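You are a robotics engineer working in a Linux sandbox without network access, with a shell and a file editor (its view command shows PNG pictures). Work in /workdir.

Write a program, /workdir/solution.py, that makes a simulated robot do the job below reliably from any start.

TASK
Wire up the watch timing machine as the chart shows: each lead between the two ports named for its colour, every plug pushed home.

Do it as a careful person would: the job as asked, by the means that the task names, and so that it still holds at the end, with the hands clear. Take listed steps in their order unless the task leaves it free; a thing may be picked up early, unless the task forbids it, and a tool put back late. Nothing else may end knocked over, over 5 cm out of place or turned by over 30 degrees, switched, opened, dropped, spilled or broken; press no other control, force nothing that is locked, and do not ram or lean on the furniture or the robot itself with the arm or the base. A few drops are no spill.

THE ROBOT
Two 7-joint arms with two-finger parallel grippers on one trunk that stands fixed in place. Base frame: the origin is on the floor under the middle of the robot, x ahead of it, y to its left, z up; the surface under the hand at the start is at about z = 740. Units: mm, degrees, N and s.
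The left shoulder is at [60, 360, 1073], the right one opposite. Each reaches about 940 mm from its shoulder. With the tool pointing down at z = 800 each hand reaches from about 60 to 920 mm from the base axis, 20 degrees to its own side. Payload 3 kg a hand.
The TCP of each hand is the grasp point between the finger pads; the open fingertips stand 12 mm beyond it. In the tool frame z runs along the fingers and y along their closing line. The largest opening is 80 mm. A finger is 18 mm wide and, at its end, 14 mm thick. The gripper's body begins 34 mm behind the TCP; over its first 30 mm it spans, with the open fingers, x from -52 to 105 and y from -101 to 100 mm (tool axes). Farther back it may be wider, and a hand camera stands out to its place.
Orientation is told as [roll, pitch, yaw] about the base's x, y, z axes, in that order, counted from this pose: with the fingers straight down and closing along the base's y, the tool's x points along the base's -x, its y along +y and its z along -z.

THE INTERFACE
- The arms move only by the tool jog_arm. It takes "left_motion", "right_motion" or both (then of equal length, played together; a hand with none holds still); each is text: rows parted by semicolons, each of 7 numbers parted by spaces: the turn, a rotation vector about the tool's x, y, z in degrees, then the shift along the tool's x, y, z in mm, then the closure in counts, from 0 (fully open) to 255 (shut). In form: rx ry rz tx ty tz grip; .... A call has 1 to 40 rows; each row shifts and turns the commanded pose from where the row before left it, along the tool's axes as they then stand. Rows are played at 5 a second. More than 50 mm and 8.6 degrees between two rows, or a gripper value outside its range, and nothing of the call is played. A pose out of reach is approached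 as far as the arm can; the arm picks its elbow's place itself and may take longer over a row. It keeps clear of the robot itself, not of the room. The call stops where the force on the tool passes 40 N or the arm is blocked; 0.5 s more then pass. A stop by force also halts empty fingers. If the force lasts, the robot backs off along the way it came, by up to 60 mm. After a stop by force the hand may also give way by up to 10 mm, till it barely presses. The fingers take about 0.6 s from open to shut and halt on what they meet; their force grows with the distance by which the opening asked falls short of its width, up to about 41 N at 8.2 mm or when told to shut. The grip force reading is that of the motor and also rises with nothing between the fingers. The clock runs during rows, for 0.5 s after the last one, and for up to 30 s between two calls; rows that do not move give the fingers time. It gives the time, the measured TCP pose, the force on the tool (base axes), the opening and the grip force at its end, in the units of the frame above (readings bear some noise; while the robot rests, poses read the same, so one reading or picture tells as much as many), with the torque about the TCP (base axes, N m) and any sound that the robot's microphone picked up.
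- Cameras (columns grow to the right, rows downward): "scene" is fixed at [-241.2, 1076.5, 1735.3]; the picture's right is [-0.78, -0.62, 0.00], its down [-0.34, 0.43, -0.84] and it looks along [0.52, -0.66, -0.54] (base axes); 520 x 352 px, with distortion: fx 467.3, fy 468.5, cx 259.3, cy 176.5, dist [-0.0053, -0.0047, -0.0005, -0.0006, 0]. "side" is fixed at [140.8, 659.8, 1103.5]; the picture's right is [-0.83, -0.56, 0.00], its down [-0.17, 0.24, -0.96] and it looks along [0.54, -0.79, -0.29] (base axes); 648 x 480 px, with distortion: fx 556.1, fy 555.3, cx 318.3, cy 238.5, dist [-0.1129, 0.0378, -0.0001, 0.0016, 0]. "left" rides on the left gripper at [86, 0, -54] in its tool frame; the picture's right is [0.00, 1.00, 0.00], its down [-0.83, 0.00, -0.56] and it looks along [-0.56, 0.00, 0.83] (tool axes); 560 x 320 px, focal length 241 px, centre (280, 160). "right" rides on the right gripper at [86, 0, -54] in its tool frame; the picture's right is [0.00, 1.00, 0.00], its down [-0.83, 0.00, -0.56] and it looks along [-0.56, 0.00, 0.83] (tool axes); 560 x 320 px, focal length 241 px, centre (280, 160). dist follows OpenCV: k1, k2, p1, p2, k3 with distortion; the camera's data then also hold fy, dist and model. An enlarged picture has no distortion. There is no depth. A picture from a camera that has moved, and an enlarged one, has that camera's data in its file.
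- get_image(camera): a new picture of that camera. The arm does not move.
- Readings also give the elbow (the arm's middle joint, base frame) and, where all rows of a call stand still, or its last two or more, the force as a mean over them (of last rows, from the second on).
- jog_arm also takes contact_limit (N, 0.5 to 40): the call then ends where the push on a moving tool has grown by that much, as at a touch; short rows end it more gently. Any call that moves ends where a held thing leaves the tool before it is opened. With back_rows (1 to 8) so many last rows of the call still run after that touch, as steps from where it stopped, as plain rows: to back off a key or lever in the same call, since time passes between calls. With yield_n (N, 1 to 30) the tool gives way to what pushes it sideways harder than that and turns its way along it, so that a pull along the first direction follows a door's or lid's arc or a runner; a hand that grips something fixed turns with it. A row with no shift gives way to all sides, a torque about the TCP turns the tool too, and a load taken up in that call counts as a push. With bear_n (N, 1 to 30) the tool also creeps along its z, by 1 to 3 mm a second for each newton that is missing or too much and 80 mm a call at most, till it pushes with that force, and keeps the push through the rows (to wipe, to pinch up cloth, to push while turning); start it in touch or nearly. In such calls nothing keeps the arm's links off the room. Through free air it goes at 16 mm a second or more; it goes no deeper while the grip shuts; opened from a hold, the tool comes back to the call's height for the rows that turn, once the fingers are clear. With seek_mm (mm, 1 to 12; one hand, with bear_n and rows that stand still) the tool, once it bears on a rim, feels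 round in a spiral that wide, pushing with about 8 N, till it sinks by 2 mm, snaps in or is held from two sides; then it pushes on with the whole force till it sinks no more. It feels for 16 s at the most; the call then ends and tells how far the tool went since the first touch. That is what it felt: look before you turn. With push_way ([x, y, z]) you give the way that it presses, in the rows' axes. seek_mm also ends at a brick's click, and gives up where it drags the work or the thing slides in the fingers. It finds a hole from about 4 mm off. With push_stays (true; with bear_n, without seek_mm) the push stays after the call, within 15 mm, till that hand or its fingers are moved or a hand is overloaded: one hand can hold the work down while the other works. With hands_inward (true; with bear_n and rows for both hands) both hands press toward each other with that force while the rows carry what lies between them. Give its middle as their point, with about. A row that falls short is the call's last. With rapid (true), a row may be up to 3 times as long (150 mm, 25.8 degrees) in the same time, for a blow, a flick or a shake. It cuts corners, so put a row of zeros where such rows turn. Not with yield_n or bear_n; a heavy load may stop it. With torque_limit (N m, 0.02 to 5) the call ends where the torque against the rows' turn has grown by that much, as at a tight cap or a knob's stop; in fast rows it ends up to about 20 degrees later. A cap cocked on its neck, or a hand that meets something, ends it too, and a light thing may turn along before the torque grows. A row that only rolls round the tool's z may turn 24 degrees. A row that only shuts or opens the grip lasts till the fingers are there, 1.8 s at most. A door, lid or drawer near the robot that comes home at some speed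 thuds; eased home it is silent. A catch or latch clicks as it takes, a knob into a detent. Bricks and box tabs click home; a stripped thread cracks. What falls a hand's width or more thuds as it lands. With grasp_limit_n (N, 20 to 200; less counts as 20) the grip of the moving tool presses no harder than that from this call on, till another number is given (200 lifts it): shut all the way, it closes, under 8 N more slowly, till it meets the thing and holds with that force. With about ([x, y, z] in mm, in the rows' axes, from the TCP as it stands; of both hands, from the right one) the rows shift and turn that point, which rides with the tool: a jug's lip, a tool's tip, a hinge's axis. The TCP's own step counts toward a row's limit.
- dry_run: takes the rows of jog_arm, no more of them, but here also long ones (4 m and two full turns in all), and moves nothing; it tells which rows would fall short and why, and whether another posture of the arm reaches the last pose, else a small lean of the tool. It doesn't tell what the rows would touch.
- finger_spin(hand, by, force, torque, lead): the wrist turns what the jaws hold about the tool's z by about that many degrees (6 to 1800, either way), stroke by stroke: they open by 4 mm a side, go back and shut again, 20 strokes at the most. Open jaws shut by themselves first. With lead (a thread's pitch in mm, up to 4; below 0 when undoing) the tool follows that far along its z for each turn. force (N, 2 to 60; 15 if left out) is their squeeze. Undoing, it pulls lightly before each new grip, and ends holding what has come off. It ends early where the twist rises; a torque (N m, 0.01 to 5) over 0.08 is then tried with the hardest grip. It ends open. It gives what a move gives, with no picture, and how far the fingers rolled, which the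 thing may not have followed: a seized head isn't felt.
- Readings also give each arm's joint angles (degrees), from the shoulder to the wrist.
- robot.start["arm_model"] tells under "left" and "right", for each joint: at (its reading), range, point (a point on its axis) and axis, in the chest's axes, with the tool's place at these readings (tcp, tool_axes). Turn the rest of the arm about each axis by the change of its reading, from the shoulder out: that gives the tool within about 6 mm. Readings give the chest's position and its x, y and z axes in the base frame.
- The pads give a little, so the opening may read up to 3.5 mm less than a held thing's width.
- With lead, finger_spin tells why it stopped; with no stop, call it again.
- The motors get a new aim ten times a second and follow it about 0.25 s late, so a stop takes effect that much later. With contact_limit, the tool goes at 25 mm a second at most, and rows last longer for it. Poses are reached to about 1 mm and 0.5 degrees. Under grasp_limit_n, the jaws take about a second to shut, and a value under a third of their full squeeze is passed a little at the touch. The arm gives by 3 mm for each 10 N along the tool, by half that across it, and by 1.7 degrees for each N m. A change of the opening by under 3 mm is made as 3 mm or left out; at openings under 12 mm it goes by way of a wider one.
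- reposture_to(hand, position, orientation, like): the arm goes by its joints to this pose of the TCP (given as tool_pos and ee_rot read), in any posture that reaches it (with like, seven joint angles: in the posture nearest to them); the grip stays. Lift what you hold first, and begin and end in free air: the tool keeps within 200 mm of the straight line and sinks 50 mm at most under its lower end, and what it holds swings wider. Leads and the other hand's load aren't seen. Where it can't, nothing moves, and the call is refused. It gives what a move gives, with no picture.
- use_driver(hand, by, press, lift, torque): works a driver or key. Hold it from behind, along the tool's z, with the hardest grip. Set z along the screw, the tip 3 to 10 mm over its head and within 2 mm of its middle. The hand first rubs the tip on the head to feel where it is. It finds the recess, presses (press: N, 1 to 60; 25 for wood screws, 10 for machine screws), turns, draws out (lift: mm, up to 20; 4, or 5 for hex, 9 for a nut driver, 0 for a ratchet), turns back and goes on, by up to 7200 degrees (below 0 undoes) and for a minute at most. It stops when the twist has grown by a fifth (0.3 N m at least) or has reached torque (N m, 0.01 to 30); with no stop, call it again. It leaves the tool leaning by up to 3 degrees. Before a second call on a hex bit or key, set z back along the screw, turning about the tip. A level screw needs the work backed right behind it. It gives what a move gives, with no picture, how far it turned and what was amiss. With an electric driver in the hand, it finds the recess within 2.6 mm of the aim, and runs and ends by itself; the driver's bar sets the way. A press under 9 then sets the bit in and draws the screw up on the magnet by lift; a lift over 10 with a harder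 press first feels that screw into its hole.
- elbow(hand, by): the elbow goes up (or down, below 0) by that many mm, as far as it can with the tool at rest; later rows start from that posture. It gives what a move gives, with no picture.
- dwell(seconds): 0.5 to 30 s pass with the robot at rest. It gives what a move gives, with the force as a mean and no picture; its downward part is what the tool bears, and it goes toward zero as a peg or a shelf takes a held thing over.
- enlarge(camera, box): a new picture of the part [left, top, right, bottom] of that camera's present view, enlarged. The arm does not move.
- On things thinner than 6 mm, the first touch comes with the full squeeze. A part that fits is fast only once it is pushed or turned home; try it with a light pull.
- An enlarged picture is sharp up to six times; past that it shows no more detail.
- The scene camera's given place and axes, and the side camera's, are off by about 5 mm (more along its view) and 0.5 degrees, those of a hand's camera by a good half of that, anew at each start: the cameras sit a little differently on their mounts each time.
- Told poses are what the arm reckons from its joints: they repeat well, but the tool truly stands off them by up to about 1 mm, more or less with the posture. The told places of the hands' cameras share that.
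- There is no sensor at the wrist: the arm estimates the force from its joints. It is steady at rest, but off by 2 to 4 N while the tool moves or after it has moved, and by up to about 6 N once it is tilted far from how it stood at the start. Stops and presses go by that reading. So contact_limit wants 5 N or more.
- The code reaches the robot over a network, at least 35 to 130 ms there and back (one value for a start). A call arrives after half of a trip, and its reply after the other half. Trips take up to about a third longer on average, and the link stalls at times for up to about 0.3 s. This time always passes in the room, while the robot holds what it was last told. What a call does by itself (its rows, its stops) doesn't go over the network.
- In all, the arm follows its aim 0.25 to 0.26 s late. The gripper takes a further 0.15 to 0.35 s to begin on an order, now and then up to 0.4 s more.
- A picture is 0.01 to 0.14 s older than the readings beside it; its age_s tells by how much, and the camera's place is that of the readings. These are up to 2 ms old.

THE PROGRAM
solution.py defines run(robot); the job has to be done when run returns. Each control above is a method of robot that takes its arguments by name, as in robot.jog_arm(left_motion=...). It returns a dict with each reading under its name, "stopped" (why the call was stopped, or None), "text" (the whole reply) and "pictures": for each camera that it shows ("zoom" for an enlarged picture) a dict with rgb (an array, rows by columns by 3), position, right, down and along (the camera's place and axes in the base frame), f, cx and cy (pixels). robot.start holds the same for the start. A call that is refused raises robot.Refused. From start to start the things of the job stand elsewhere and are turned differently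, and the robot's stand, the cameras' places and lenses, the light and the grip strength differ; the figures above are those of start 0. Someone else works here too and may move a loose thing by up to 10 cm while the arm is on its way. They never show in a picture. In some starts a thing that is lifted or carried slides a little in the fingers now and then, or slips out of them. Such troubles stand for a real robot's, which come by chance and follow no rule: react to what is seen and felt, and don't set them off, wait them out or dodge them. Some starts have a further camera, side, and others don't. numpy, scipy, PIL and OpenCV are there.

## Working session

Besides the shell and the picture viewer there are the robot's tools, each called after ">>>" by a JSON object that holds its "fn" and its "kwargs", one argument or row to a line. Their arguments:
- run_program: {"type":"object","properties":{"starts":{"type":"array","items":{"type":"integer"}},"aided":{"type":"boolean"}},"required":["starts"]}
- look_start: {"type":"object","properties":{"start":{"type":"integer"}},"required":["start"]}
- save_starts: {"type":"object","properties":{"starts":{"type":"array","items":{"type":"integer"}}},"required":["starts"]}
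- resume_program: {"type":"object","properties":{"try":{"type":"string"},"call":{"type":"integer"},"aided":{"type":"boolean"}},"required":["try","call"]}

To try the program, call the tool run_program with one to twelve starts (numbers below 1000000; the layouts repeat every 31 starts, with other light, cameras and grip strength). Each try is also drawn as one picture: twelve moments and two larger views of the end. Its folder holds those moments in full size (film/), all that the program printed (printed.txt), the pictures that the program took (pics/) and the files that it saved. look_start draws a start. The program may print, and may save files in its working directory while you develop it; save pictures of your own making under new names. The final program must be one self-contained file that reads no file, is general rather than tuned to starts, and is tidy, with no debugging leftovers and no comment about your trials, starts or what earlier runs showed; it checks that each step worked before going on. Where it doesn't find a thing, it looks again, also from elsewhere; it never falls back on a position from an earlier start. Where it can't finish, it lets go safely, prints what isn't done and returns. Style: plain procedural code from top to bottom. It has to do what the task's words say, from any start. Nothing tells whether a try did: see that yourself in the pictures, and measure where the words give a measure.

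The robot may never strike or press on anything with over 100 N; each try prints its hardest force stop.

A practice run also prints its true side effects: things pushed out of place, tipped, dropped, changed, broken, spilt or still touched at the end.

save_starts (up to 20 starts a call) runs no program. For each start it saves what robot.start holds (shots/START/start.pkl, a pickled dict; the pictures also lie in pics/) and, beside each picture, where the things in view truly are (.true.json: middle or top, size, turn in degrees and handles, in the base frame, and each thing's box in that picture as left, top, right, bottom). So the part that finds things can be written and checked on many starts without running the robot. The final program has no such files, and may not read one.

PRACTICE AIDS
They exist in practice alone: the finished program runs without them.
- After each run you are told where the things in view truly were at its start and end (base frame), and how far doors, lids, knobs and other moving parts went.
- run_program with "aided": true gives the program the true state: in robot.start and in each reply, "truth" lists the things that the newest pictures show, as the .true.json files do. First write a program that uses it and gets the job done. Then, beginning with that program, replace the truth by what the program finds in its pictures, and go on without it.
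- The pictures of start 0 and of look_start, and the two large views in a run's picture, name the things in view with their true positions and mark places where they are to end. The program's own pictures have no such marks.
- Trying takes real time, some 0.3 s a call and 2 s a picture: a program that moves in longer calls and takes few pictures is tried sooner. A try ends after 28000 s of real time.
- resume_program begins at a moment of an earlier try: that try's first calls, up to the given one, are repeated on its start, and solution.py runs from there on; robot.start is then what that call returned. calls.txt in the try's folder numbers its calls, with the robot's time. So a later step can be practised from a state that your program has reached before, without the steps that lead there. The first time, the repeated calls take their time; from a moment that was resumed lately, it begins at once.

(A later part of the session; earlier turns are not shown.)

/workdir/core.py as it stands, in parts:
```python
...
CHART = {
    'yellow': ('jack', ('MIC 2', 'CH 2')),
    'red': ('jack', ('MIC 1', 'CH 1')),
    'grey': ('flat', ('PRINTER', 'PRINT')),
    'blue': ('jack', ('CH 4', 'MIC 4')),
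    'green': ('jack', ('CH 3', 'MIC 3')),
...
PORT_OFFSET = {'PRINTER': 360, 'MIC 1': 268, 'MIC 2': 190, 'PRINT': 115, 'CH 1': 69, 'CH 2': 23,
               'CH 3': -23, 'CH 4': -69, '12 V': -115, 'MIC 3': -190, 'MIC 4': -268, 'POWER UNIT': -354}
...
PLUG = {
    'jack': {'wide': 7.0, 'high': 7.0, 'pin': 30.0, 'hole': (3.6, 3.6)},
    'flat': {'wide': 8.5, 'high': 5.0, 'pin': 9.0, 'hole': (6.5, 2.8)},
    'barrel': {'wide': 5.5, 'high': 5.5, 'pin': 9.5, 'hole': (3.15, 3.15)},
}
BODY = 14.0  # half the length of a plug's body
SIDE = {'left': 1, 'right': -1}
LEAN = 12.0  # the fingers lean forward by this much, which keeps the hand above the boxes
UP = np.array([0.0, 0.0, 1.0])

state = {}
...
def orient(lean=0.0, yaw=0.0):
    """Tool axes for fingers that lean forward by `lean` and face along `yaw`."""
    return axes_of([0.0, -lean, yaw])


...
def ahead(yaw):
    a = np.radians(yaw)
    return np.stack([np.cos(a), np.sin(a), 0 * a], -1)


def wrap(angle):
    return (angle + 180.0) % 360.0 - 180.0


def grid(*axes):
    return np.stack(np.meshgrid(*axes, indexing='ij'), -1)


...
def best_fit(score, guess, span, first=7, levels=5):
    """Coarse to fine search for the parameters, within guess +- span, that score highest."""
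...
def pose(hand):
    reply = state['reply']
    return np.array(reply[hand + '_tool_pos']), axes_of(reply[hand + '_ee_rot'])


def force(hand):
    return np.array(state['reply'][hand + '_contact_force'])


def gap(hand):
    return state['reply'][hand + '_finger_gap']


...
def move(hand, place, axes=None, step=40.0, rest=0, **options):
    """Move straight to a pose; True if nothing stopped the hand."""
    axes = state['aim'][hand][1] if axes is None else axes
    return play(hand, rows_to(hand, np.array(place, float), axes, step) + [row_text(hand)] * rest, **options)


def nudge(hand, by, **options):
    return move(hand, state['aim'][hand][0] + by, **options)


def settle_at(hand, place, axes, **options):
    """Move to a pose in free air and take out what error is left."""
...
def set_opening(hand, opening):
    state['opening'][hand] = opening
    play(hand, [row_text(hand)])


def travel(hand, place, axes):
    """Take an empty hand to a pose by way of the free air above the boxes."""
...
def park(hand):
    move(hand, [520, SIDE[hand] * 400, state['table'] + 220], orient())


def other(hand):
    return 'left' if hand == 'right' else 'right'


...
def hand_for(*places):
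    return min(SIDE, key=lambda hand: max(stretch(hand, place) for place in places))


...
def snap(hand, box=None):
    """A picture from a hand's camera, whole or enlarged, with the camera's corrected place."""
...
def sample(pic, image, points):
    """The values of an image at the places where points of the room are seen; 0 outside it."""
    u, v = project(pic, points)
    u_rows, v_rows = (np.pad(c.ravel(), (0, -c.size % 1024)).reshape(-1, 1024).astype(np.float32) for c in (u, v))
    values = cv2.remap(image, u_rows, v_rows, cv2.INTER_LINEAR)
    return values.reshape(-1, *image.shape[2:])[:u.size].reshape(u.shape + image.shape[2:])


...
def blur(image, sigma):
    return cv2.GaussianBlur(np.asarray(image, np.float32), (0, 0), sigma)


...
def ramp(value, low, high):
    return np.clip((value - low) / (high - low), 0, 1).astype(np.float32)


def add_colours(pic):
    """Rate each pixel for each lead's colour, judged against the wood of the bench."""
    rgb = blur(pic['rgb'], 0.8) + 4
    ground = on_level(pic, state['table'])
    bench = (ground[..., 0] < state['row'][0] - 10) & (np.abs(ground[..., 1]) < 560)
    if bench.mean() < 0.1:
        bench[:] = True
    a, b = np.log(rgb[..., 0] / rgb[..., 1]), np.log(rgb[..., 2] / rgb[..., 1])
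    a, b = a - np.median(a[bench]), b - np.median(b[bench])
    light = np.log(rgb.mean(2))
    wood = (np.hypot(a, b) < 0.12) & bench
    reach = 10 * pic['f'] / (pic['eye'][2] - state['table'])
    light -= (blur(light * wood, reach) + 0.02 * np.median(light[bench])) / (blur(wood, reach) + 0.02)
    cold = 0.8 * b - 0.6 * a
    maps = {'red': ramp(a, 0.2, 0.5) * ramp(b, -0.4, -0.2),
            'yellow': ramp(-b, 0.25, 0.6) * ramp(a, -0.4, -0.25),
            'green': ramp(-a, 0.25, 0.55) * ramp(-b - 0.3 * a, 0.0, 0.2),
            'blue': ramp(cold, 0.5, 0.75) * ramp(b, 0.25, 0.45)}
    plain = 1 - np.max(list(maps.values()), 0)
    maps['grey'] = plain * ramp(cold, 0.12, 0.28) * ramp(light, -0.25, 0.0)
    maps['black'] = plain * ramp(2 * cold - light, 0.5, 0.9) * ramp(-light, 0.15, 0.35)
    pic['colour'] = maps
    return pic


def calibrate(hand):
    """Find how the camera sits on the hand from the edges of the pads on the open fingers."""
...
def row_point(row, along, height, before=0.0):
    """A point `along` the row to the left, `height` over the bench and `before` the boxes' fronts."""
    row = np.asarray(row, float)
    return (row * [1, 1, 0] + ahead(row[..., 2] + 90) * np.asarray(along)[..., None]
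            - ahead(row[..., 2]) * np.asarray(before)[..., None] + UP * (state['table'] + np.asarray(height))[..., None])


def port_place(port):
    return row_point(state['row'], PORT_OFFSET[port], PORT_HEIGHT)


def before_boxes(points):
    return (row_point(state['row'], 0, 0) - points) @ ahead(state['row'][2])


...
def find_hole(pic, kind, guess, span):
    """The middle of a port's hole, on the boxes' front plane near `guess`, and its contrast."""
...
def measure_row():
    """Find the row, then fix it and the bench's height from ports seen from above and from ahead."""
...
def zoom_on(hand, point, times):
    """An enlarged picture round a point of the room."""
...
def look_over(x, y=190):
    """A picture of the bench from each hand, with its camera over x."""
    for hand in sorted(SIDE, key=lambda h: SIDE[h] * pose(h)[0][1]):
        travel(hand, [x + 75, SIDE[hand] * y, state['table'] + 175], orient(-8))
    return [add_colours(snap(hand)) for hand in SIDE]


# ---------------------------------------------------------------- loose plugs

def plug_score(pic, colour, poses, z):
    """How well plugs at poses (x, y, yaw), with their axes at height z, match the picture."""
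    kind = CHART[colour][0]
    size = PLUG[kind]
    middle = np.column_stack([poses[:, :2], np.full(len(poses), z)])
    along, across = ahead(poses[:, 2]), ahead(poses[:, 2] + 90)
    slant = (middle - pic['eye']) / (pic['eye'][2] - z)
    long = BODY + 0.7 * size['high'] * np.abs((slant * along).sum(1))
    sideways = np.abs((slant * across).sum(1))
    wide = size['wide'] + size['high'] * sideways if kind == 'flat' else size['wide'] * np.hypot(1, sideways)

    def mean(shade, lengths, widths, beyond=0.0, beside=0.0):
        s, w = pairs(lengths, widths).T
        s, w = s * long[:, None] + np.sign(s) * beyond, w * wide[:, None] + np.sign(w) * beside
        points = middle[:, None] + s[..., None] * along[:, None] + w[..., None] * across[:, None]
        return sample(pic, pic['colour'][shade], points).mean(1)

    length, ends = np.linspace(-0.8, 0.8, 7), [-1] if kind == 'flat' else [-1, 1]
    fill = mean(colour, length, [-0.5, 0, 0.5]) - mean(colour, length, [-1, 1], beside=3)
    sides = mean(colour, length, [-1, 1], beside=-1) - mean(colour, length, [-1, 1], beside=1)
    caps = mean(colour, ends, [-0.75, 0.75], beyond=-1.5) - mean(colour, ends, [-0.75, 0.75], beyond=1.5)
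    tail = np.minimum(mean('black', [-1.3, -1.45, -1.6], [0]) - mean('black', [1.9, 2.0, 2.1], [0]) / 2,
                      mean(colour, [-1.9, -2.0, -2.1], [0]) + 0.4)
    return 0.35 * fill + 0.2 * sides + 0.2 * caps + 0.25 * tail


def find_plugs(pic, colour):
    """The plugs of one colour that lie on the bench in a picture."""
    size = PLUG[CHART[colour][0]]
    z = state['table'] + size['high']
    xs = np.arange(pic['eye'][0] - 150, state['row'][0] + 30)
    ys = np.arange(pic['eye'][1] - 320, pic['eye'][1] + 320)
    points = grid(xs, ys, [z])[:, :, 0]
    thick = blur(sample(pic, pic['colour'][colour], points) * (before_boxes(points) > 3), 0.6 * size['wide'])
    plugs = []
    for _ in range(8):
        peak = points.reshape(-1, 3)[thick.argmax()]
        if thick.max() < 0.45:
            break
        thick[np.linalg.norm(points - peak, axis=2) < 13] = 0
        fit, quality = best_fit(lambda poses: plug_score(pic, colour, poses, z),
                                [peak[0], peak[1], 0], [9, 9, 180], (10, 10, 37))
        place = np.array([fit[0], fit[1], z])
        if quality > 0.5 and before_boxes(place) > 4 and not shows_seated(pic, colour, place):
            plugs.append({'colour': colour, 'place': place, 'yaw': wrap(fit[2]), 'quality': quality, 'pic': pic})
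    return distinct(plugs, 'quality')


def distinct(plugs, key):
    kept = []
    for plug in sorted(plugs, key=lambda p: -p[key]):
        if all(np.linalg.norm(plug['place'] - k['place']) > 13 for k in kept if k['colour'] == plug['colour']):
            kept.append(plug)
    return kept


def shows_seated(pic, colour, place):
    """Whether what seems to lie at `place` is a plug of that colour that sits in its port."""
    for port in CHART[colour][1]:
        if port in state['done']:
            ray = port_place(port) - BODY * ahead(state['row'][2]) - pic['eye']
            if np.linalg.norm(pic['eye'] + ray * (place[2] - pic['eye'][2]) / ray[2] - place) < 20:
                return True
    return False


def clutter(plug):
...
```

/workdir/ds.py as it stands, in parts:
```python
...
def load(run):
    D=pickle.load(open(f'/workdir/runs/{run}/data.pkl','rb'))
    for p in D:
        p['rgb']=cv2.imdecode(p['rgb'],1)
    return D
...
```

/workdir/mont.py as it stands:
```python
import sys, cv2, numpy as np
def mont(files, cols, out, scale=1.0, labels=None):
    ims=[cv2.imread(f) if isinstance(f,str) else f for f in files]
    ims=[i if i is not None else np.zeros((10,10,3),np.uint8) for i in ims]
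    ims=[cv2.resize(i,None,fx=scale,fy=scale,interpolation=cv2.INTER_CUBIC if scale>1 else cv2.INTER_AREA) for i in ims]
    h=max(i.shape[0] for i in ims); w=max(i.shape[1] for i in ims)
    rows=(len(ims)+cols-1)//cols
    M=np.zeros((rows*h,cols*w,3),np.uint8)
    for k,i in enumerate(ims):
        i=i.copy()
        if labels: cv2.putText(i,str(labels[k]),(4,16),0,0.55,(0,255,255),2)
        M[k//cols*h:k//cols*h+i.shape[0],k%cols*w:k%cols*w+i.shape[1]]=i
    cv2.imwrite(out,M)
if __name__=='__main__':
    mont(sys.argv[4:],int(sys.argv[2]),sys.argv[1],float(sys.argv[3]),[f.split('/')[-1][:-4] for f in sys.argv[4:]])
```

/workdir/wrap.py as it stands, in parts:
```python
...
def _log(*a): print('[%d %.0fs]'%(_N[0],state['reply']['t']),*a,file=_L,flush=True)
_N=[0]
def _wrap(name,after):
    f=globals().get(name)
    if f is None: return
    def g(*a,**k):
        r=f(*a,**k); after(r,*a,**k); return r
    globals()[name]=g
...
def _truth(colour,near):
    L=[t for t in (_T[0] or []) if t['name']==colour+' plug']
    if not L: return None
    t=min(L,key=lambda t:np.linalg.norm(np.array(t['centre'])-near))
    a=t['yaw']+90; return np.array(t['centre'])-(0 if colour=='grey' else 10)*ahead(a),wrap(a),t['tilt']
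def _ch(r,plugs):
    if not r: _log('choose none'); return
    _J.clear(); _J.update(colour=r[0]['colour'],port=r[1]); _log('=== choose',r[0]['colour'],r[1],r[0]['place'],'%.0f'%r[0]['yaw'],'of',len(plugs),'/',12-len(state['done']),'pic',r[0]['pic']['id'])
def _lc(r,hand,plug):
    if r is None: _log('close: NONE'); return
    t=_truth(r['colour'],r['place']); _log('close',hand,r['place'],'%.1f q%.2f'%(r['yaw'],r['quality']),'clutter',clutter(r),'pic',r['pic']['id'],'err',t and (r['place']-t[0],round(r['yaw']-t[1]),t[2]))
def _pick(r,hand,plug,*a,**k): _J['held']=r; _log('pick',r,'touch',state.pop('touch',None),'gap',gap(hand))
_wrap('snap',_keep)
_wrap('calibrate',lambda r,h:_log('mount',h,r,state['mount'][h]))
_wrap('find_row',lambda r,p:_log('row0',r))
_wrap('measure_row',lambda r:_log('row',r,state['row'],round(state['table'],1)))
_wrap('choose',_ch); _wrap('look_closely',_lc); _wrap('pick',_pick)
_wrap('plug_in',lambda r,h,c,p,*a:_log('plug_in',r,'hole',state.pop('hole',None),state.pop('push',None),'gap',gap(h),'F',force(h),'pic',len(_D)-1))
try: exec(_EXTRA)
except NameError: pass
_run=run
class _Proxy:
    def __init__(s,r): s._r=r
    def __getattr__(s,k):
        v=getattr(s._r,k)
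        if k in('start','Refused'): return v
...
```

>>> {"fn": "resume_program", "kwargs": {
  "try": "008_start3",
  "call": 62,
  "aided": true
}}

```text
start 3: the program ran to its end; ended at 116 s after 40 calls; force stops 0; side effects: tm yellow lead b is still touched; picture: runs/014_start3/film.png
truly, at the start (base frame, mm): grey lead middle [577.0, 380.0, 742.0]; grey plug middle [708.0, 377.0, 745.0], turned -115.0 degrees; grey plug middle [665.0, 283.0, 745.0], turned -115.0 degrees; red lead middle [529.0, 150.0, 742.0]; red plug middle [648.0, 199.0, 747.0], turned -86.0 degrees; red plug middle [653.0, 119.0, 747.0], turned -86.0 degrees; yellow lead middle [571.0, 43.0, 742.0]; yellow plug middle [698.0, 51.0, 747.0], turned -105.0 degrees; yellow plug middle [678.0, -26.0, 747.0], turned -105.0 degrees; green lead middle [576.0, -95.0, 742.0]; green plug middle [703.0, -83.0, 747.0], turned -103.0 degrees; green plug middle [685.0, -161.0, 747.0], turned -103.0 degrees; blue lead middle [570.0, -210.0, 742.0]; blue plug middle [697.0, -208.0, 747.0], turned -107.0 degrees; blue plug middle [674.0, -285.0, 747.0], turned -107.0 degrees; black lead middle [587.0, -420.0, 742.0]
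truly, at the end (base frame, mm): grey lead middle [577.0, 380.0, 742.0]; grey plug middle [708.0, 377.0, 745.0], turned -115.0 degrees; grey plug middle [665.0, 283.0, 745.0], turned -115.0 degrees; red lead middle [529.0, 150.0, 742.0]; red plug middle [648.0, 199.0, 747.0], turned -86.0 degrees; red plug middle [653.0, 119.0, 747.0], turned -86.0 degrees; yellow lead middle [612.0, 1.0, 748.0]; yellow plug middle [702.0, 58.0, 747.0], turned -91.0 degrees; yellow plug middle [755.0, -22.0, 773.0], turned -90.0 degrees; green lead middle [576.0, -95.0, 742.0]; green plug middle [703.0, -83.0, 747.0], turned -103.0 degrees; green plug middle [685.0, -161.0, 747.0], turned -103.0 degrees; blue lead middle [570.0, -210.0, 742.0]; blue plug middle [697.0, -208.0, 747.0], turned -107.0 degrees; blue plug middle [674.0, -285.0, 747.0], turned -107.0 degrees; black lead middle [587.0, -420.0, 742.0]
adm pos [13.9  0.1 -0.4] [0.0, -12.0, 0.0] F [-4.2, -1.9, 1.6] plug 746 rel 13.2  
    pos [16.3  0.1 -0.2] [0.0, -11.9, 0.0] F [-8.0, -2.0, 1.8] plug 749 rel 13.8  
    pos [18.7  0.1 -0.2] [0.0, -11.9, 0.0] F [-8.0, -1.5, 1.1] plug 751 rel 13.4  
    pos [21.3  0.2 -0.2] [0.0, -11.9, 0.0] F [-7.7, -2.3, 1.3] plug 754 rel 13.8  
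    pos [22.4  0.2 -0.2] [-0.1, -11.8, -0.1] F [-13.6, -3.7, 3.2] plug 755 rel 13.7  
    pos [23.6  0.1  0. ] [-0.2, -11.6, 0.0] F [-19.7, -3.4, 2.3] plug 756 rel 13.5  
    pos [27.8 -0.1 -0.2] [-0.1, -11.5, 0.1] F [-17.5, -2.0, 1.4] plug 760 rel 13.3  
    pos [30.7  0.  -0.3] [-0.2, -11.5, 0.2] F [-17.3, -1.5, 1.4] plug 763 rel 13.4  
back pos [ 0.2 -0.4 -0.5] [0.0, -12.0, -0.4] F [-0.9, 0.8, 1.2] plug 737 rel 17.9  
yield pos [10.8  0.4  0.2] [0.1, -12.0, -0.4] F [-12.8, -0.4, 3.6] plug 747 rel 17.3  
    pos [16.7  0.1  0.9] [0.2, -11.8, -0.4] F [-14.2, -1.4, 3.9] plug 753 rel 17.4  
    pos [19.2  0.2  1.4] [0.0, -11.4, -0.3] F [-25.1, -2.9, 6.7] plug 755 rel 16.9  
    pos [23.4  0.4  1.4] [-0.1, -11.2, -0.1] F [-27.1, -3.2, 7.6] plug 758 rel 15.7  
back pos [-0.1 -0.1  0.5] [0.2, -12.3, -0.4] F [-1.0, -0.4, 0.5] plug 735 rel 16.2  
wiggle pos [11.6  0.4  0.4] [0.2, -12.0, -0.3] F [-10.5, 0.2, 4.1] plug 747 rel 16.5  
    pos [15.6  0.3  0.6] [0.1, -11.8, -0.4] F [-16.5, -1.8, 5.0] plug 750 rel 15.5  
    pos [18.5  0.4  1.1] [0.0, -11.5, -0.4] F [-26.2, -4.3, 9.4] plug 753 rel 15.6  
    pos [21.9  0.2  1.3] [-0.1, -11.1, -0.4] F [-37.3, -7.6, 12.6] plug 755 rel 14.2
```

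```bash
cd /workdir && cat > tmp/lay.py <<'EOF'
import json,glob,numpy as np,cv2
from mont import mont
C={'grey':(150,150,150),'red':(0,0,255),'yellow':(0,200,230),'green':(0,160,0),'blue':(255,80,0),'black':(0,0,0)}
ims=[]
for s in range(21):
    T={}
    for f in glob.glob(f'shots/{s}/pics/*.true.json'):
        j=json.load(open(f)); j=j if isinstance(j,list) else j.get('things',j)
        for t in j: T[(t['name'],tuple(t['centre']))]=t
    im=np.full((175,560,3),255,np.uint8)
    P=lambda p:(int(280-p[1]/2),int((790-p[0])/2))
    for c in C:
        L=[t for t in T.values() if t['name']==c+' plug']
        ld=[t for t in T.values() if t['name']==c+' lead']
        if ld: cv2.circle(im,P(ld[0]['centre']),2,C[c],-1)
        if len(L)==2:
            a=np.radians(L[0]['yaw']+90); d=np.array([np.cos(a),np.sin(a)]); n=np.array([-d[1],d[0]])
            p=[np.array(t['centre'][:2])-(0 if c=='grey' else 10)*d for t in L]
            if (p[0]-p[1])@n<0: p=p[::-1]
            w=(p[0]-p[1])@n; leg=(400-np.pi*w/2)/2+20; m=(p[0]+p[1])/2-leg*d
            pts=[p[0]]+[m+w/2*(n*np.cos(t)-d*np.sin(t)) for t in np.linspace(0,np.pi,12)]+[p[1]]
            cv2.polylines(im,[np.array([P(q) for q in pts])],False,C[c],1,cv2.LINE_AA)
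            for q in p:
                cv2.line(im,P(q-11*d),P(q+11*d),C[c],6); cv2.line(im,P(q),P(q+(23 if c=='grey' else 44)*d),C[c],2)
    cv2.line(im,P([770,500]),P([770,-500]),(0,0,0),1); cv2.rectangle(im,(0,0),(559,174),(200,200,200),1)
    cv2.putText(im,str(s),(4,165),0,0.6,(0,0,0),2); ims.append(im)
mont(ims,3,'tmp/m.png',0.85)
EOF
PYTHONPATH=. python3 tmp/lay.py
```

```text
Traceback (most recent call last):
  File "/workdir/tmp/lay.py", line 1, in <module>
    import json,glob,numpy as np,cv2
ModuleNotFoundError: No module named 'cv2'
```

View /workdir/tmp/m.png

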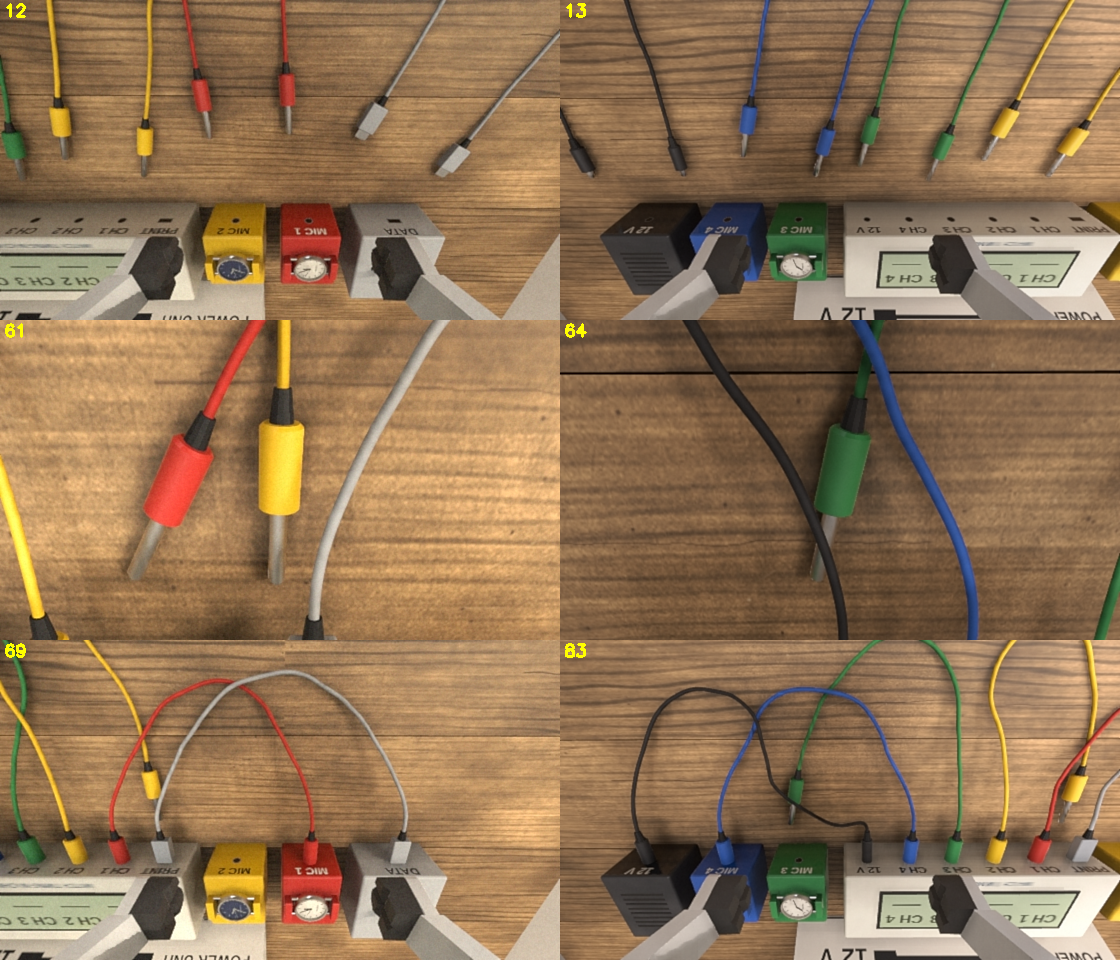

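```bash
cd /workdir && cp tmp/lay.py lay.py && python3 lay.py
```

```text
(no output)
```

View /workdir/tmp/m.png

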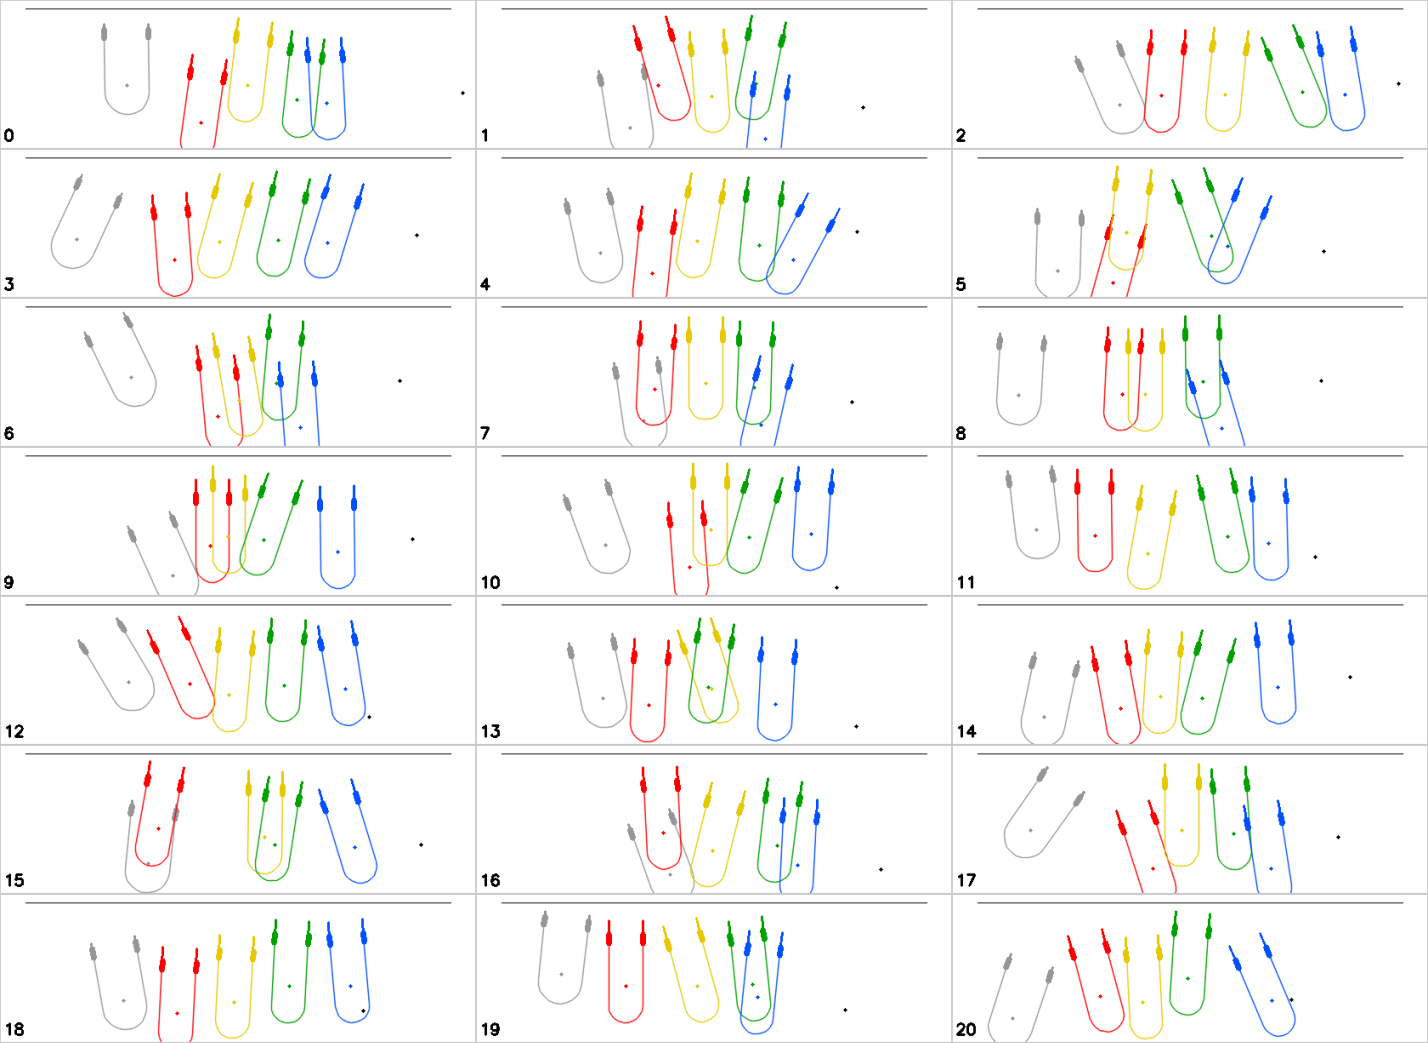

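```bash
cd /workdir && cp core.py core_v1.py && python3 - <<'EOF'
s=open('core.py').read()
a=s.index("# ---------------------------------------------------------------- loose plugs")
head=s[:a]
old_loose=s[a:]
ps=old_loose[old_loose.index("def plug_score"):old_loose.index("def find_plugs")]
head=head.replace("""    pic['colour'] = maps
    return pic
""","""    v, u = np.indices(light.shape)
    fingers = (v - pic['cy'] > 0.22 * pic['f']) & (np.abs(u - pic['cx']) > 0.3 * pic['f'])
    thinnest = np.ones((max(2, int(reach / 4)),) * 2, np.uint8)
    for colour in ('grey', 'black'):
        maps[colour] = cv2.morphologyEx(maps[colour] * ~fingers, cv2.MORPH_OPEN, thinnest, anchor=(-1, -1))
    pic['colour'] = maps
    return pic
""").replace("thinnest = np.ones((max(2, int(reach / 4)),) * 2, np.uint8)","thinnest = np.ones((1 + 2 * int(reach / 8),) * 2, np.uint8)").replace(", anchor=(-1, -1)","")
tail='''# ---------------------------------------------------------------- loose plugs

def size_of(colour):
    return PLUG[CHART[colour][0]]


def open_ports(colour):
    return [port for port in CHART[colour][1] if port not in state['done']]


'''+ps+'''def find_plugs(pic, colour):
    """The plugs of one colour that lie on the bench in a picture."""
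    size = size_of(colour)
    z = state['table'] + size['high']
    xs = np.arange(pic['eye'][0] - 150, state['row'][0] + 30)
    ys = np.arange(pic['eye'][1] - 320, pic['eye'][1] + 320)
    points = grid(xs, ys, [z])[:, :, 0]
    thick = blur(sample(pic, pic['colour'][colour], points) * (before_boxes(points) > 3), 0.6 * size['wide'])
    plugs = []
    for _ in range(8):
        peak = points.reshape(-1, 3)[thick.argmax()]
        if thick.max() < 0.45:
            break
        thick[np.linalg.norm(points - peak, axis=2) < 13] = 0
        fit, quality = best_fit(lambda poses: plug_score(pic, colour, poses, z),
                                [peak[0], peak[1], 0], [9, 9, 180], (10, 10, 37))
        place = np.array([fit[0], fit[1], z])
        if quality > 0.5 and before_boxes(place) > 4 and not shows_seated(pic, colour, place):
            plugs.append({'colour': colour, 'place': place, 'yaw': wrap(fit[2]), 'quality': quality, 'pic': pic})
    return distinct(plugs, 'quality')


def on_plug(plug, points):
    """Points as distances along a plug from its body's middle, and off its axis."""
    offsets = points - plug['place']
    return offsets @ ahead(plug['yaw']), np.abs(offsets @ ahead(plug['yaw'] + 90))


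def overlap(plug, rival):
    along, off = on_plug(plug, rival['place'])
    return plug['colour'] == rival['colour'] and abs(along) < 30 and off < 10


def distinct(plugs, key):
    kept = []
    for plug in sorted(plugs, key=lambda p: -p[key]):
        if not any(overlap(k, plug) for k in kept):
            kept.append(plug)
    return kept


def shows_seated(pic, colour, place):
    """Whether what seems to lie at `place` is a plug that sits in its port."""
    for port in state['done']:
        if colour == 'black' or port in CHART[colour][1]:
            rays = port_place(port) - np.outer([5, 14, 23, 32], ahead(state['row'][2])) - pic['eye']
            seen = pic['eye'] + rays * (place[2] - pic['eye'][2]) / rays[:, 2:]
            if np.linalg.norm(seen - place, axis=1).min() < 11:
                return True
    return False


def setbacks(plug):
    """How often work on this plug has come to nothing where it lies now."""
    return sum(colour == plug['colour'] and np.linalg.norm(place - plug['place']) < 20
               for colour, place in state['setbacks'])


def survey():
    """The loose plugs in sight, looking from more places while some are missing."""
    found, plugs = [], []
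    for count, (x, y) in enumerate(((600, 190), (600, 400), (660, 130), (470, 190), (470, 400), (340, 250))):
        for pic in look_over(x, y):
            for colour in filter(open_ports, CHART):
                for plug in find_plugs(pic, colour):
                    plug['trust'] = plug['quality'] - np.linalg.norm(plug['place'] - pic['eye']) / 1000
                    found.append(plug)
        plugs = distinct(found, 'trust')
        fresh = [plug for plug in plugs if not setbacks(plug)]
        if fresh and (count or len(plugs) >= len(PORT_OFFSET) - len(state['done'])):
            break
    return [plug for colour in CHART for plug in sorted(
        (p for p in plugs if p['colour'] == colour), key=lambda p: setbacks(p) / 10 - p['trust'])[:len(open_ports(colour))]]


def obstacles(plug, points, colours=CHART):
    """What else lies at points of the bench: 0 for nothing, 1 for a cord, 3 for another loose plug."""
    size = size_of(plug['colour'])
    along, off = on_plug(plug, points)
    own = (along < BODY + size['pin'] + 5) & (off < np.maximum(size['wide'] + 4.5, -along / 4))
    taken = np.zeros(own.shape, np.float32)
    for colour in colours:
        there = sample(plug['pic'], plug['pic']['colour'][colour], points) > 0.5
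        taken[there & ~(own & (colour in (plug['colour'], 'grey', 'black')))] = 1
    for rival in state['loose']:
        if not overlap(plug, rival):
            size = size_of(rival['colour'])
            along, off = on_plug(rival, points)
            taken[(along > -24) & (along < BODY + size['pin']) & (off < np.where(np.abs(along) < BODY, size['wide'], 4))] = 3
    return taken


def clutter(plug, first, last, reach, colours=CHART):
    """The area (mm2) of obstacles between two distances along a plug and within `reach` of its axis."""
    frame = np.array([ahead(plug['yaw']), ahead(plug['yaw'] + 90)])
    points = plug['place'] + grid(np.arange(first, last), np.arange(-reach, reach + 0.5)) @ frame
    return obstacles(plug, points, colours).sum()


def choose(plugs):
    """The plug to take next and its port: one that lies free, and whose cord will not cover others."""
    inward = ahead(state['row'][2])
    movable = list(filter(open_ports, CHART))
    choices = []
    for plug in plugs:
        colour = plug['colour']
        ports = sorted(open_ports(colour), key=PORT_OFFSET.get)
        mates = [p['place'][1] for p in plugs if p['colour'] == colour and p is not plug]
        divide = np.mean(mates or [port_place(port)[1] for port in ports])
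        port = ports[-1] if plug['place'][1] > divide else ports[0]
        bend = port_place(port) - 90 * inward
        cord = np.concatenate([np.linspace(bend + 50 * inward, bend, 8),
                               np.linspace(bend, plug['place'] - 120 * ahead(plug['yaw']), 20)])
        covers = sum(ramp(-np.linalg.norm((cord - p['place'])[:, :2], axis=1).min(), -42, -25)
                     for p in plugs if p['colour'] != colour)
        crowded = clutter(plug, -13, 8, size_of(colour)['wide'] + 18, movable)
        cost = (3 * ramp(crowded, 10, 60) + 3 * ramp(crowded, 120, 300) + 2 * covers + 1.5 * setbacks(plug)
                + 2 * (len(mates) + 1 < len(ports)) + 4 * (1 - plug['quality']) + 0.2 * list(CHART).index(colour))
        choices.append((cost, plug, port))
    return min(choices, key=lambda choice: choice[0])[1:]


def look_closely(hand, plug):
    """The same plug as seen from close by, or None."""
    place = plug['place']
    travel(hand, [place[0] + 35, place[1], state['table'] + 115], orient())
    near = find_plugs(add_colours(zoom_on(hand, place, 2)), plug['colour'])
    near = [p for p in near if np.linalg.norm(p['place'] - place) < 25]
    return max(near, key=lambda p: p['quality'], default=None)


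def clear_spot(plug, near):
    """A free place on the bench, not far from `near`, to lay a plug on."""
    points = row_point(state['row'], *np.moveaxis(
        grid(np.arange(-150, 150, 2) + near[1] - state['row'][1], [4], np.arange(30, 250, 2))[:, 0], -1, 0))
    unseen = sample(plug['pic'], np.ones(plug['pic']['rgb'].shape[:2], np.float32), points) < 0.5
    area = 4 * cv2.boxFilter(obstacles(plug, points) + unseen, -1, (31, 35), normalize=False)
    cost = area + 0.5 * np.linalg.norm(points - near, axis=2) + 1e4 * (before_boxes(points) < 75)
    cost += 1e4 * (np.abs(points[..., 1] - near[1]) > 115)
    return points.reshape(-1, 3)[cost.argmin()]


# ---------------------------------------------------------------- taking a plug

def clears_boxes(place, axes):
    corners = np.array([[x, y, -34] for x in (-31, 31) for y in (-102, 102)]
                       + [[108, y, -34] for y in (-20, 20)] + [[x, y, 12] for x in (-9, 9) for y in (-32, 32)])
    return before_boxes(place + corners @ axes.T).min() > 4


def holds_for(plug):
    """Ways to take a plug, best first: (distance along it, half width there, the hand's place and yaw)."""
    size = size_of(plug['colour'])
    parts = [(-2.5, size['wide'], 0), (-8, size['wide'], 25), (2, size['wide'], 25),
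             (10, size['wide'], 130), (-34, 2.5, 120), (-46, 2.5, 140)]
    if size['pin'] > 20:
        parts += [(27, 3.2, 110), (37, 3.2, 130)]
    holds = []
    for along, half, cost in parts:
        spot = plug['place'] + along * ahead(plug['yaw'])
        for yaw in np.linspace(np.clip(plug['yaw'], -100, 100), state['row'][2], 40):
            axes = orient(LEAN, yaw)
            place = spot - axes[:, 2] * (state['table'] + TIP_HEIGHT - spot[2]) / -axes[2, 2]
            askew = abs(yaw - plug['yaw'])
            if askew < 50 and clears_boxes(place, axes):
                opening = 2 * half / np.cos(np.radians(askew)) + 18 * np.tan(np.radians(askew)) + 8
                cost += clutter(plug, along - 10, along + 10, opening / 2 + 15) + 8 * max(0, askew - 20)
                holds.append((cost, along, half, place, yaw, opening))
                break
    return [hold[1:] for hold in sorted(holds, key=lambda hold: hold[0])]


def grip(hand, half, place, yaw, opening):
    """Lower the fingers round a part of a lead and shut them; True if they hold just that part."""
    axes = orient(LEAN, yaw)
    state['opening'][hand] = opening
    move(hand, place - 45 * axes[:, 2], axes)
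    settle_at(hand, place - 12 * axes[:, 2], axes)
    move(hand, place - 3.5 * UP, step=2.5, contact_limit=5)
    touch = max(0.0, pose(hand)[0][2] - place[2])
    state['touch'] = touch
    for rise in (touch + 0.9, 4.5):
        if touch > 4.5 or rise > 2 and half < 3:
            return False
        set_opening(hand, opening)
        move(hand, place + rise * UP, rest=1)
        set_opening(hand, 0)
        if abs(gap(hand) - (2 * half - 1)) < (1.5 if half > 5 else 3):
            return True
        if rise > 3:
            return False
    return False


def lift(hand, plug, along):
    """Raise a gripped plug, first drawing it out from under a cord that lies across it."""
    size = size_of(plug['colour'])
    crossed = clutter(plug, along + 6, BODY + size['pin'] + 6, size['wide'] + 9) > 20
    state['crossed'] = crossed
    if crossed:
        nudge(hand, 4 * UP)
        nudge(hand, -(BODY + size['pin'] + 5 - along) * ahead(plug['yaw']), step=5, contact_limit=12)
    here = state['aim'][hand][0]
    return move(hand, [here[0], here[1], state['table'] + TIP_HEIGHT + 48], step=5, contact_limit=12)


def let_go(hand):
    set_opening(hand, min(80, gap(hand) + 9))
    nudge(hand, 60 * UP, step=20)
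    state['opening'][hand] = 80


def lay_down(hand, plug, along):
    """Lay what the hand holds on a free place of the bench."""
    here, axes = state['aim'][hand][0], orient(LEAN, state['row'][2])
    spot = clear_spot(plug, here) + along * ahead(state['row'][2])
    state['spot'] = spot
    move(hand, [spot[0], spot[1], state['table'] + TIP_HEIGHT + 48], axes, step=5, contact_limit=12)
    nudge(hand, -48 * UP, step=4, contact_limit=5)


# ---------------------------------------------------------------- plugging in

def pose_for(colour, held, tip):
    """The tool's pose that puts the held plug's tip at `tip`, square to the boxes' fronts."""
    along, rise = held
    spot = tip - (BODY + size_of(colour)['pin'] - along) * ahead(state['row'][2])
    axes = orient(LEAN, state['row'][2])
    return spot - axes[:, 2] * rise / -axes[2, 2], axes


def feed(hand, home, most):
    """Push the plug on in short steps, giving way to side loads; returns how far short of `home` it ends."""
    inward = ahead(state['row'][2])
    unloaded = force(hand)
    state.setdefault('push', []).append([])
    for _ in range(40):
        short = (home - pose(hand)[0]) @ inward
        load = force(hand) - unloaded
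        push = -load @ inward
        state['push'][-1].append((short, push, load[1], load[2]))
        if 'snap' in state['heard'] or short < -3.5 or push > most(short):
            break
        step = min(3.0, max(1.2, (most(short) - push) / 6))
        if not nudge(hand, step * inward + np.clip((load + push * inward) / 10, -0.8, 0.8), step=1.5):
            break
    here = pose(hand)[0]
    move(hand, here, rest=1)
    return (home - here) @ inward


def press_home(hand, colour, hole, short):
    """Take a new hold on a plug that stands part way in its port, and push it until it snaps in."""
    size, inward = size_of(colour), ahead(state['row'][2])
    held = (-2.5, 8.0)
    for _ in range(3):
        set_opening(hand, 2 * size['wide'] + 8)
        settle_at(hand, *pose_for(colour, held, hole + (size['pin'] - max(short, 8)) * inward))
        set_opening(hand, 0)
        if gap(hand) < 2 * size['wide'] - 3:
            return
        short = feed(hand, pose_for(colour, held, hole + size['pin'] * inward)[0], lambda _: 32)
        if 'snap' in state['heard']:
            return


def plug_in(hand, colour, port, held):
    """Carry the held plug to its port and push it in; False if it did not enter."""
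    size, inward = size_of(colour), ahead(state['row'][2])
    place, axes = pose_for(colour, held, port_place(port) - 28 * inward)
    if not move(hand, [place[0], place[1], state['aim'][hand][0][2]], axes, step=5, contact_limit=12):
        return False
    if not settle_at(hand, place, axes) or gap(hand) < 2 * size['wide'] - 3:
        return False
    hole, contrast = find_hole(snap(hand, [210, 230, 350, 320]), CHART[colour][0], port_place(port), (5, 4))
    state['hole'] = hole - port_place(port), contrast
    if contrast < 0.3:
        hole = port_place(port)
    state['heard'] = ''
    for sideways, upward in ((0, 0), (0, 2.5), (0, -2.5), (2.5, 0), (-2.5, 0)):
        aim = hole + sideways * ahead(state['row'][2] + 90) + upward * UP
        settle_at(hand, *pose_for(colour, held, aim - 3 * inward))
        short = feed(hand, pose_for(colour, held, aim + size['pin'] * inward)[0],
                     lambda left: 10 if left > size['pin'] - 3 else 30)
        if 'snap' in state['heard']:
            return True
        if short < 0.6 * size['pin']:
            press_home(hand, colour, hole, short)
            return True
        nudge(hand, -(size['pin'] - short + 5) * inward, step=3)
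    nudge(hand, -25 * inward)
    return False


def stands_out(hand, colour, port):
    """How far the plug in a port stands out from its seat, as seen from above; None if there is none."""
    inward = ahead(state['row'][2])
    seat = port_place(port) - BODY * inward
    travel(hand, seat + 20 * inward + 85 * UP, orient(0, state['row'][2]))
    pic = add_colours(zoom_on(hand, seat - 15 * inward, 2))

    def score(shifts):
        places = seat + shifts @ [-inward, ahead(state['row'][2] + 90)]
        return plug_score(pic, colour, np.column_stack([places[:, :2], np.full(len(places), state['row'][2])]), seat[2])

    (out, _), quality = best_fit(score, [12, 0], [18, 3], (37, 5))
    state['seat'] = out, quality
    return out if quality > 0.35 else None


# ---------------------------------------------------------------- the job

def connect(hand, seen, port):
    """One go at bringing a loose plug into its port, or else at laying it where it is easier to take."""
    colour = seen['colour']
    plug = look_closely(hand, seen)
    holds = holds_for(plug) if plug else []
    state['setbacks'].append((colour, seen['place']))
    if not holds:
        return
    along, *hold = holds[(setbacks(seen) - 1) % len(holds)]
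    state['along'] = along
    if grip(hand, *hold):
        held = (along, pose(hand)[0][2] - plug['place'][2])
        if lift(hand, plug, along) and -10 < along < 5 and plug_in(hand, colour, port, held):
            let_go(hand)
            snapped = 'snap' in state['heard']
            if stands_out(hand, colour, port) is not None or snapped:
                state['done'].add(port)
            return
        if gap(hand) > 1:
            lay_down(hand, seen, along)
    let_go(hand)


def run(robot):
    state.update(robot=robot, reply=robot.start, table=740.0, row=np.array([760.0, 0.0, 0.0]), heard='',
                 opening=dict.fromkeys(SIDE, 80.0), mount=dict.fromkeys(SIDE, np.zeros(3)), done=set(), setbacks=[])
    state['aim'] = {hand: pose(hand) for hand in SIDE}
    for hand in SIDE:
        park(hand)
        calibrate(hand)
    if not measure_row():
        print('Not done: the row of boxes was not found.')
        return
    for _ in range(30):
        if len(state['done']) == len(PORT_OFFSET):
            break
        state['loose'] = survey()
        if not state['loose']:
            break
        plug, port = choose(state['loose'])
        hand = hand_for(plug['place'], port_place(port))
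        park(other(hand))
        connect(hand, plug, port)
    for hand in SIDE:
        park(hand)
    if len(state['done']) < len(PORT_OFFSET):
        print('Not done:', set(PORT_OFFSET) - state['done'])
'''
head=head.replace("UP = np.array","TIP_HEIGHT = 13.8  # the tool point's height over the bench when the leaning fingertips touch it\nUP = np.array")
open('core.py','w').write(head+tail)

w=open('wrap.py').read()
a=w.index("def _lc("); b=w.index("_wrap('snap'")
w=w[:a]+'''def _lc(r,hand,plug):
    if r is None: _log('close: NONE pic',len(_D)-1); return
    t=_truth(r['colour'],r['place']); _log('close',hand[0],r['place'][:2],'%.0f q%.2f'%(r['yaw'],r['quality']),'clut',clutter(r,-13,8,25),'pic',r['pic']['id'],'err',t and (r['place']-t[0],round(r['yaw']-t[1]),t[2]))
def _pi(r,h,c,p,held):
    P=state.pop('push',[]); txt=[]
    for f in P:
        f=np.array(f); txt.append('(n%d s%.1f max%.0f y%.0f z%.0f)'%(len(f),f[-1,0],f[:,1].max(),f[-1,2],f[-1,3]))
    ho=state.pop('hole',None); t=None
    st=[q for q in _D if q['tag']=='plug_in' and q['n']>_J.get('n',0)]
    if st and st[-1]['truth']:
        q=st[-1]; L=[t for t in q['truth'] if t['name']==c+' plug']
        if L:
            t=min(L,key=lambda t:np.linalg.norm(np.array(t['centre'])-q['tcp']))
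            pl,ax=pose_for(c,held,np.zeros(3)); exp=q['tcp']-pl-(BODY+size_of(c)['pin']-(0 if c=='grey' else 10))*ahead(0.)
            t=(np.array(t['centre'])-exp,t['yaw']+90,t['tilt'])
    _log('plug_in',r,'SNAP' if 'snap' in state['heard'] else 'nosnap','rise %.1f'%held[1],'hole',ho and (ho[0][1:],round(ho[1],2)),*txt,'inhand',t,'gap',gap(h),'pic',len(_D)-1)
'''+w[b:]
a=w.index("_wrap('choose'"); b=w.index("try: exec")
w=w[:a]+'''_wrap('choose',_ch); _wrap('look_closely',_lc); _wrap('plug_in',_pi)
_wrap('grip',lambda r,h,half,place,yaw,op:_log('grip',r,'along',state.get('along'),'yaw %.0f open %.0f touch %.1f'%(yaw,op,state.pop('touch',-1)),'gap',gap(h)))
_wrap('lift',lambda r,*a:(state.pop('crossed') or not r) and _log('lift crossed',r))
_wrap('lay_down',lambda r,h,*a:_log('lay_down',state.pop('spot'),pose(h)[0],gap(h)))
_wrap('stands_out',lambda r,h,c,p:_log('seat',p,np.round(state.pop('seat'),2).tolist(),'pic',len(_D)-1))
'''+w[b:]
w=w.replace("_J.update(colour=r[0]['colour'],port=r[1])","_J.update(colour=r[0]['colour'],port=r[1],n=_N[0])").replace("r[0]['place'],'%.0f'%r[0]['yaw']","r[0]['place'][:2],'%.0f q%.2f'%(r[0]['yaw'],r[0]['quality'])")
open('wrap.py','w').write(w)
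EOF
cat core.py wrap.py > solution.py && python3 -c "import solution" && rm -f log.txt
```

```text
(no output)
```

>>> {"fn": "run_program", "kwargs": {
  "starts": [3,8],
  "aided": true
}}

```text
start 3: the program ran to its end; ended at 722 s after 555 calls; force stops 1, the hardest at 40 N; side effects: none; picture: runs/015_start3/film.png
truly, at the start (base frame, mm): grey lead middle [577.0, 380.0, 742.0]; grey plug middle [708.0, 377.0, 745.0], turned -115.0 degrees; grey plug middle [665.0, 283.0, 745.0], turned -115.0 degrees; red lead middle [529.0, 150.0, 742.0]; red plug middle [648.0, 199.0, 747.0], turned -86.0 degrees; red plug middle [653.0, 119.0, 747.0], turned -86.0 degrees; yellow lead middle [571.0, 43.0, 742.0]; yellow plug middle [698.0, 51.0, 747.0], turned -105.0 degrees; yellow plug middle [678.0, -26.0, 747.0], turned -105.0 degrees; green lead middle [576.0, -95.0, 742.0]; green plug middle [703.0, -83.0, 747.0], turned -103.0 degrees; green plug middle [685.0, -161.0, 747.0], turned -103.0 degrees; blue lead middle [570.0, -210.0, 742.0]; blue plug middle [697.0, -208.0, 747.0], turned -107.0 degrees; blue plug middle [674.0, -285.0, 747.0], turned -107.0 degrees; black lead middle [587.0, -420.0, 742.0]
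truly, at the end (base frame, mm): grey lead middle [649.0, 193.0, 756.0]; grey plug middle [756.0, 315.0, 774.0], turned -90.0 degrees; grey plug middle [755.0, 70.0, 774.0], turned -90.0 degrees; red lead middle [655.0, 125.0, 755.0]; red plug middle [766.0, 223.0, 774.0], turned -90.0 degrees; red plug middle [766.0, 24.0, 774.0], turned -90.0 degrees; yellow lead middle [651.0, 59.0, 756.0]; yellow plug middle [766.0, 145.0, 774.0], turned -90.0 degrees; yellow plug middle [765.0, -22.0, 774.0], turned -90.0 degrees; green lead middle [650.0, -151.0, 756.0]; green plug middle [764.0, -68.0, 774.0], turned -90.0 degrees; green plug middle [766.0, -235.0, 774.0], turned -90.0 degrees; blue lead middle [655.0, -214.0, 756.0]; blue plug middle [766.0, -114.0, 774.0], turned -90.0 degrees; blue plug middle [765.0, -313.0, 774.0], turned -90.0 degrees; black lead middle [648.0, -281.0, 756.0]

start 8: the program ran to its end; ended at 781 s after 592 calls; force stops 0; side effects: none; picture: runs/015_start8/film.png
truly, at the start (base frame, mm): grey lead middle [561.0, 403.0, 742.0]; grey plug middle [684.0, 448.0, 745.0], turned -93.0 degrees; grey plug middle [679.0, 344.0, 745.0], turned -93.0 degrees; red lead middle [564.0, 160.0, 743.0]; red plug middle [688.0, 194.0, 747.0], turned -93.0 degrees; red plug middle [683.0, 115.0, 747.0], turned -93.0 degrees; yellow lead middle [563.0, 106.0, 742.0]; yellow plug middle [684.0, 146.0, 747.0], turned -90.0 degrees; yellow plug middle [684.0, 66.0, 747.0], turned -90.0 degrees; green lead middle [593.0, -31.0, 742.0]; green plug middle [714.0, 11.0, 747.0], turned -89.0 degrees; green plug middle [715.0, -69.0, 747.0], turned -89.0 degrees; blue lead middle [483.0, -74.0, 743.0]; blue plug middle [589.0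, -3.0, 747.0], turned -74.0 degrees; blue plug middle [611.0, -81.0, 747.0], turned -75.0 degrees; black lead middle [596.0, -308.0, 742.0]
truly, at the end (base frame, mm): grey lead middle [662.0, 311.0, 769.0]; grey plug middle [754.0, 414.0, 773.0], turned -87.0 degrees; grey plug middle [755.0, 170.0, 774.0], turned -91.0 degrees; red lead middle [655.0, 219.0, 756.0]; red plug middle [765.0, 323.0, 774.0], turned -90.0 degrees; red plug middle [766.0, 124.0, 774.0], turned -90.0 degrees; yellow lead middle [672.0, 206.0, 759.0]; yellow plug middle [765.0, 245.0, 774.0], turned -90.0 degrees; yellow plug middle [765.0, 78.0, 774.0], turned -90.0 degrees; green lead middle [651.0, -52.0, 755.0]; green plug middle [766.0, 32.0, 774.0], turned -90.0 degrees; green plug middle [765.0, -135.0, 774.0], turned -90.0 degrees; blue lead middle [654.0, -115.0, 756.0]; blue plug middle [766.0, -14.0, 774.0], turned -90.0 degrees; blue plug middle [765.0, -213.0, 774.0], turned -90.0 degrees; black lead middle [648.0, -178.0, 755.0]
```

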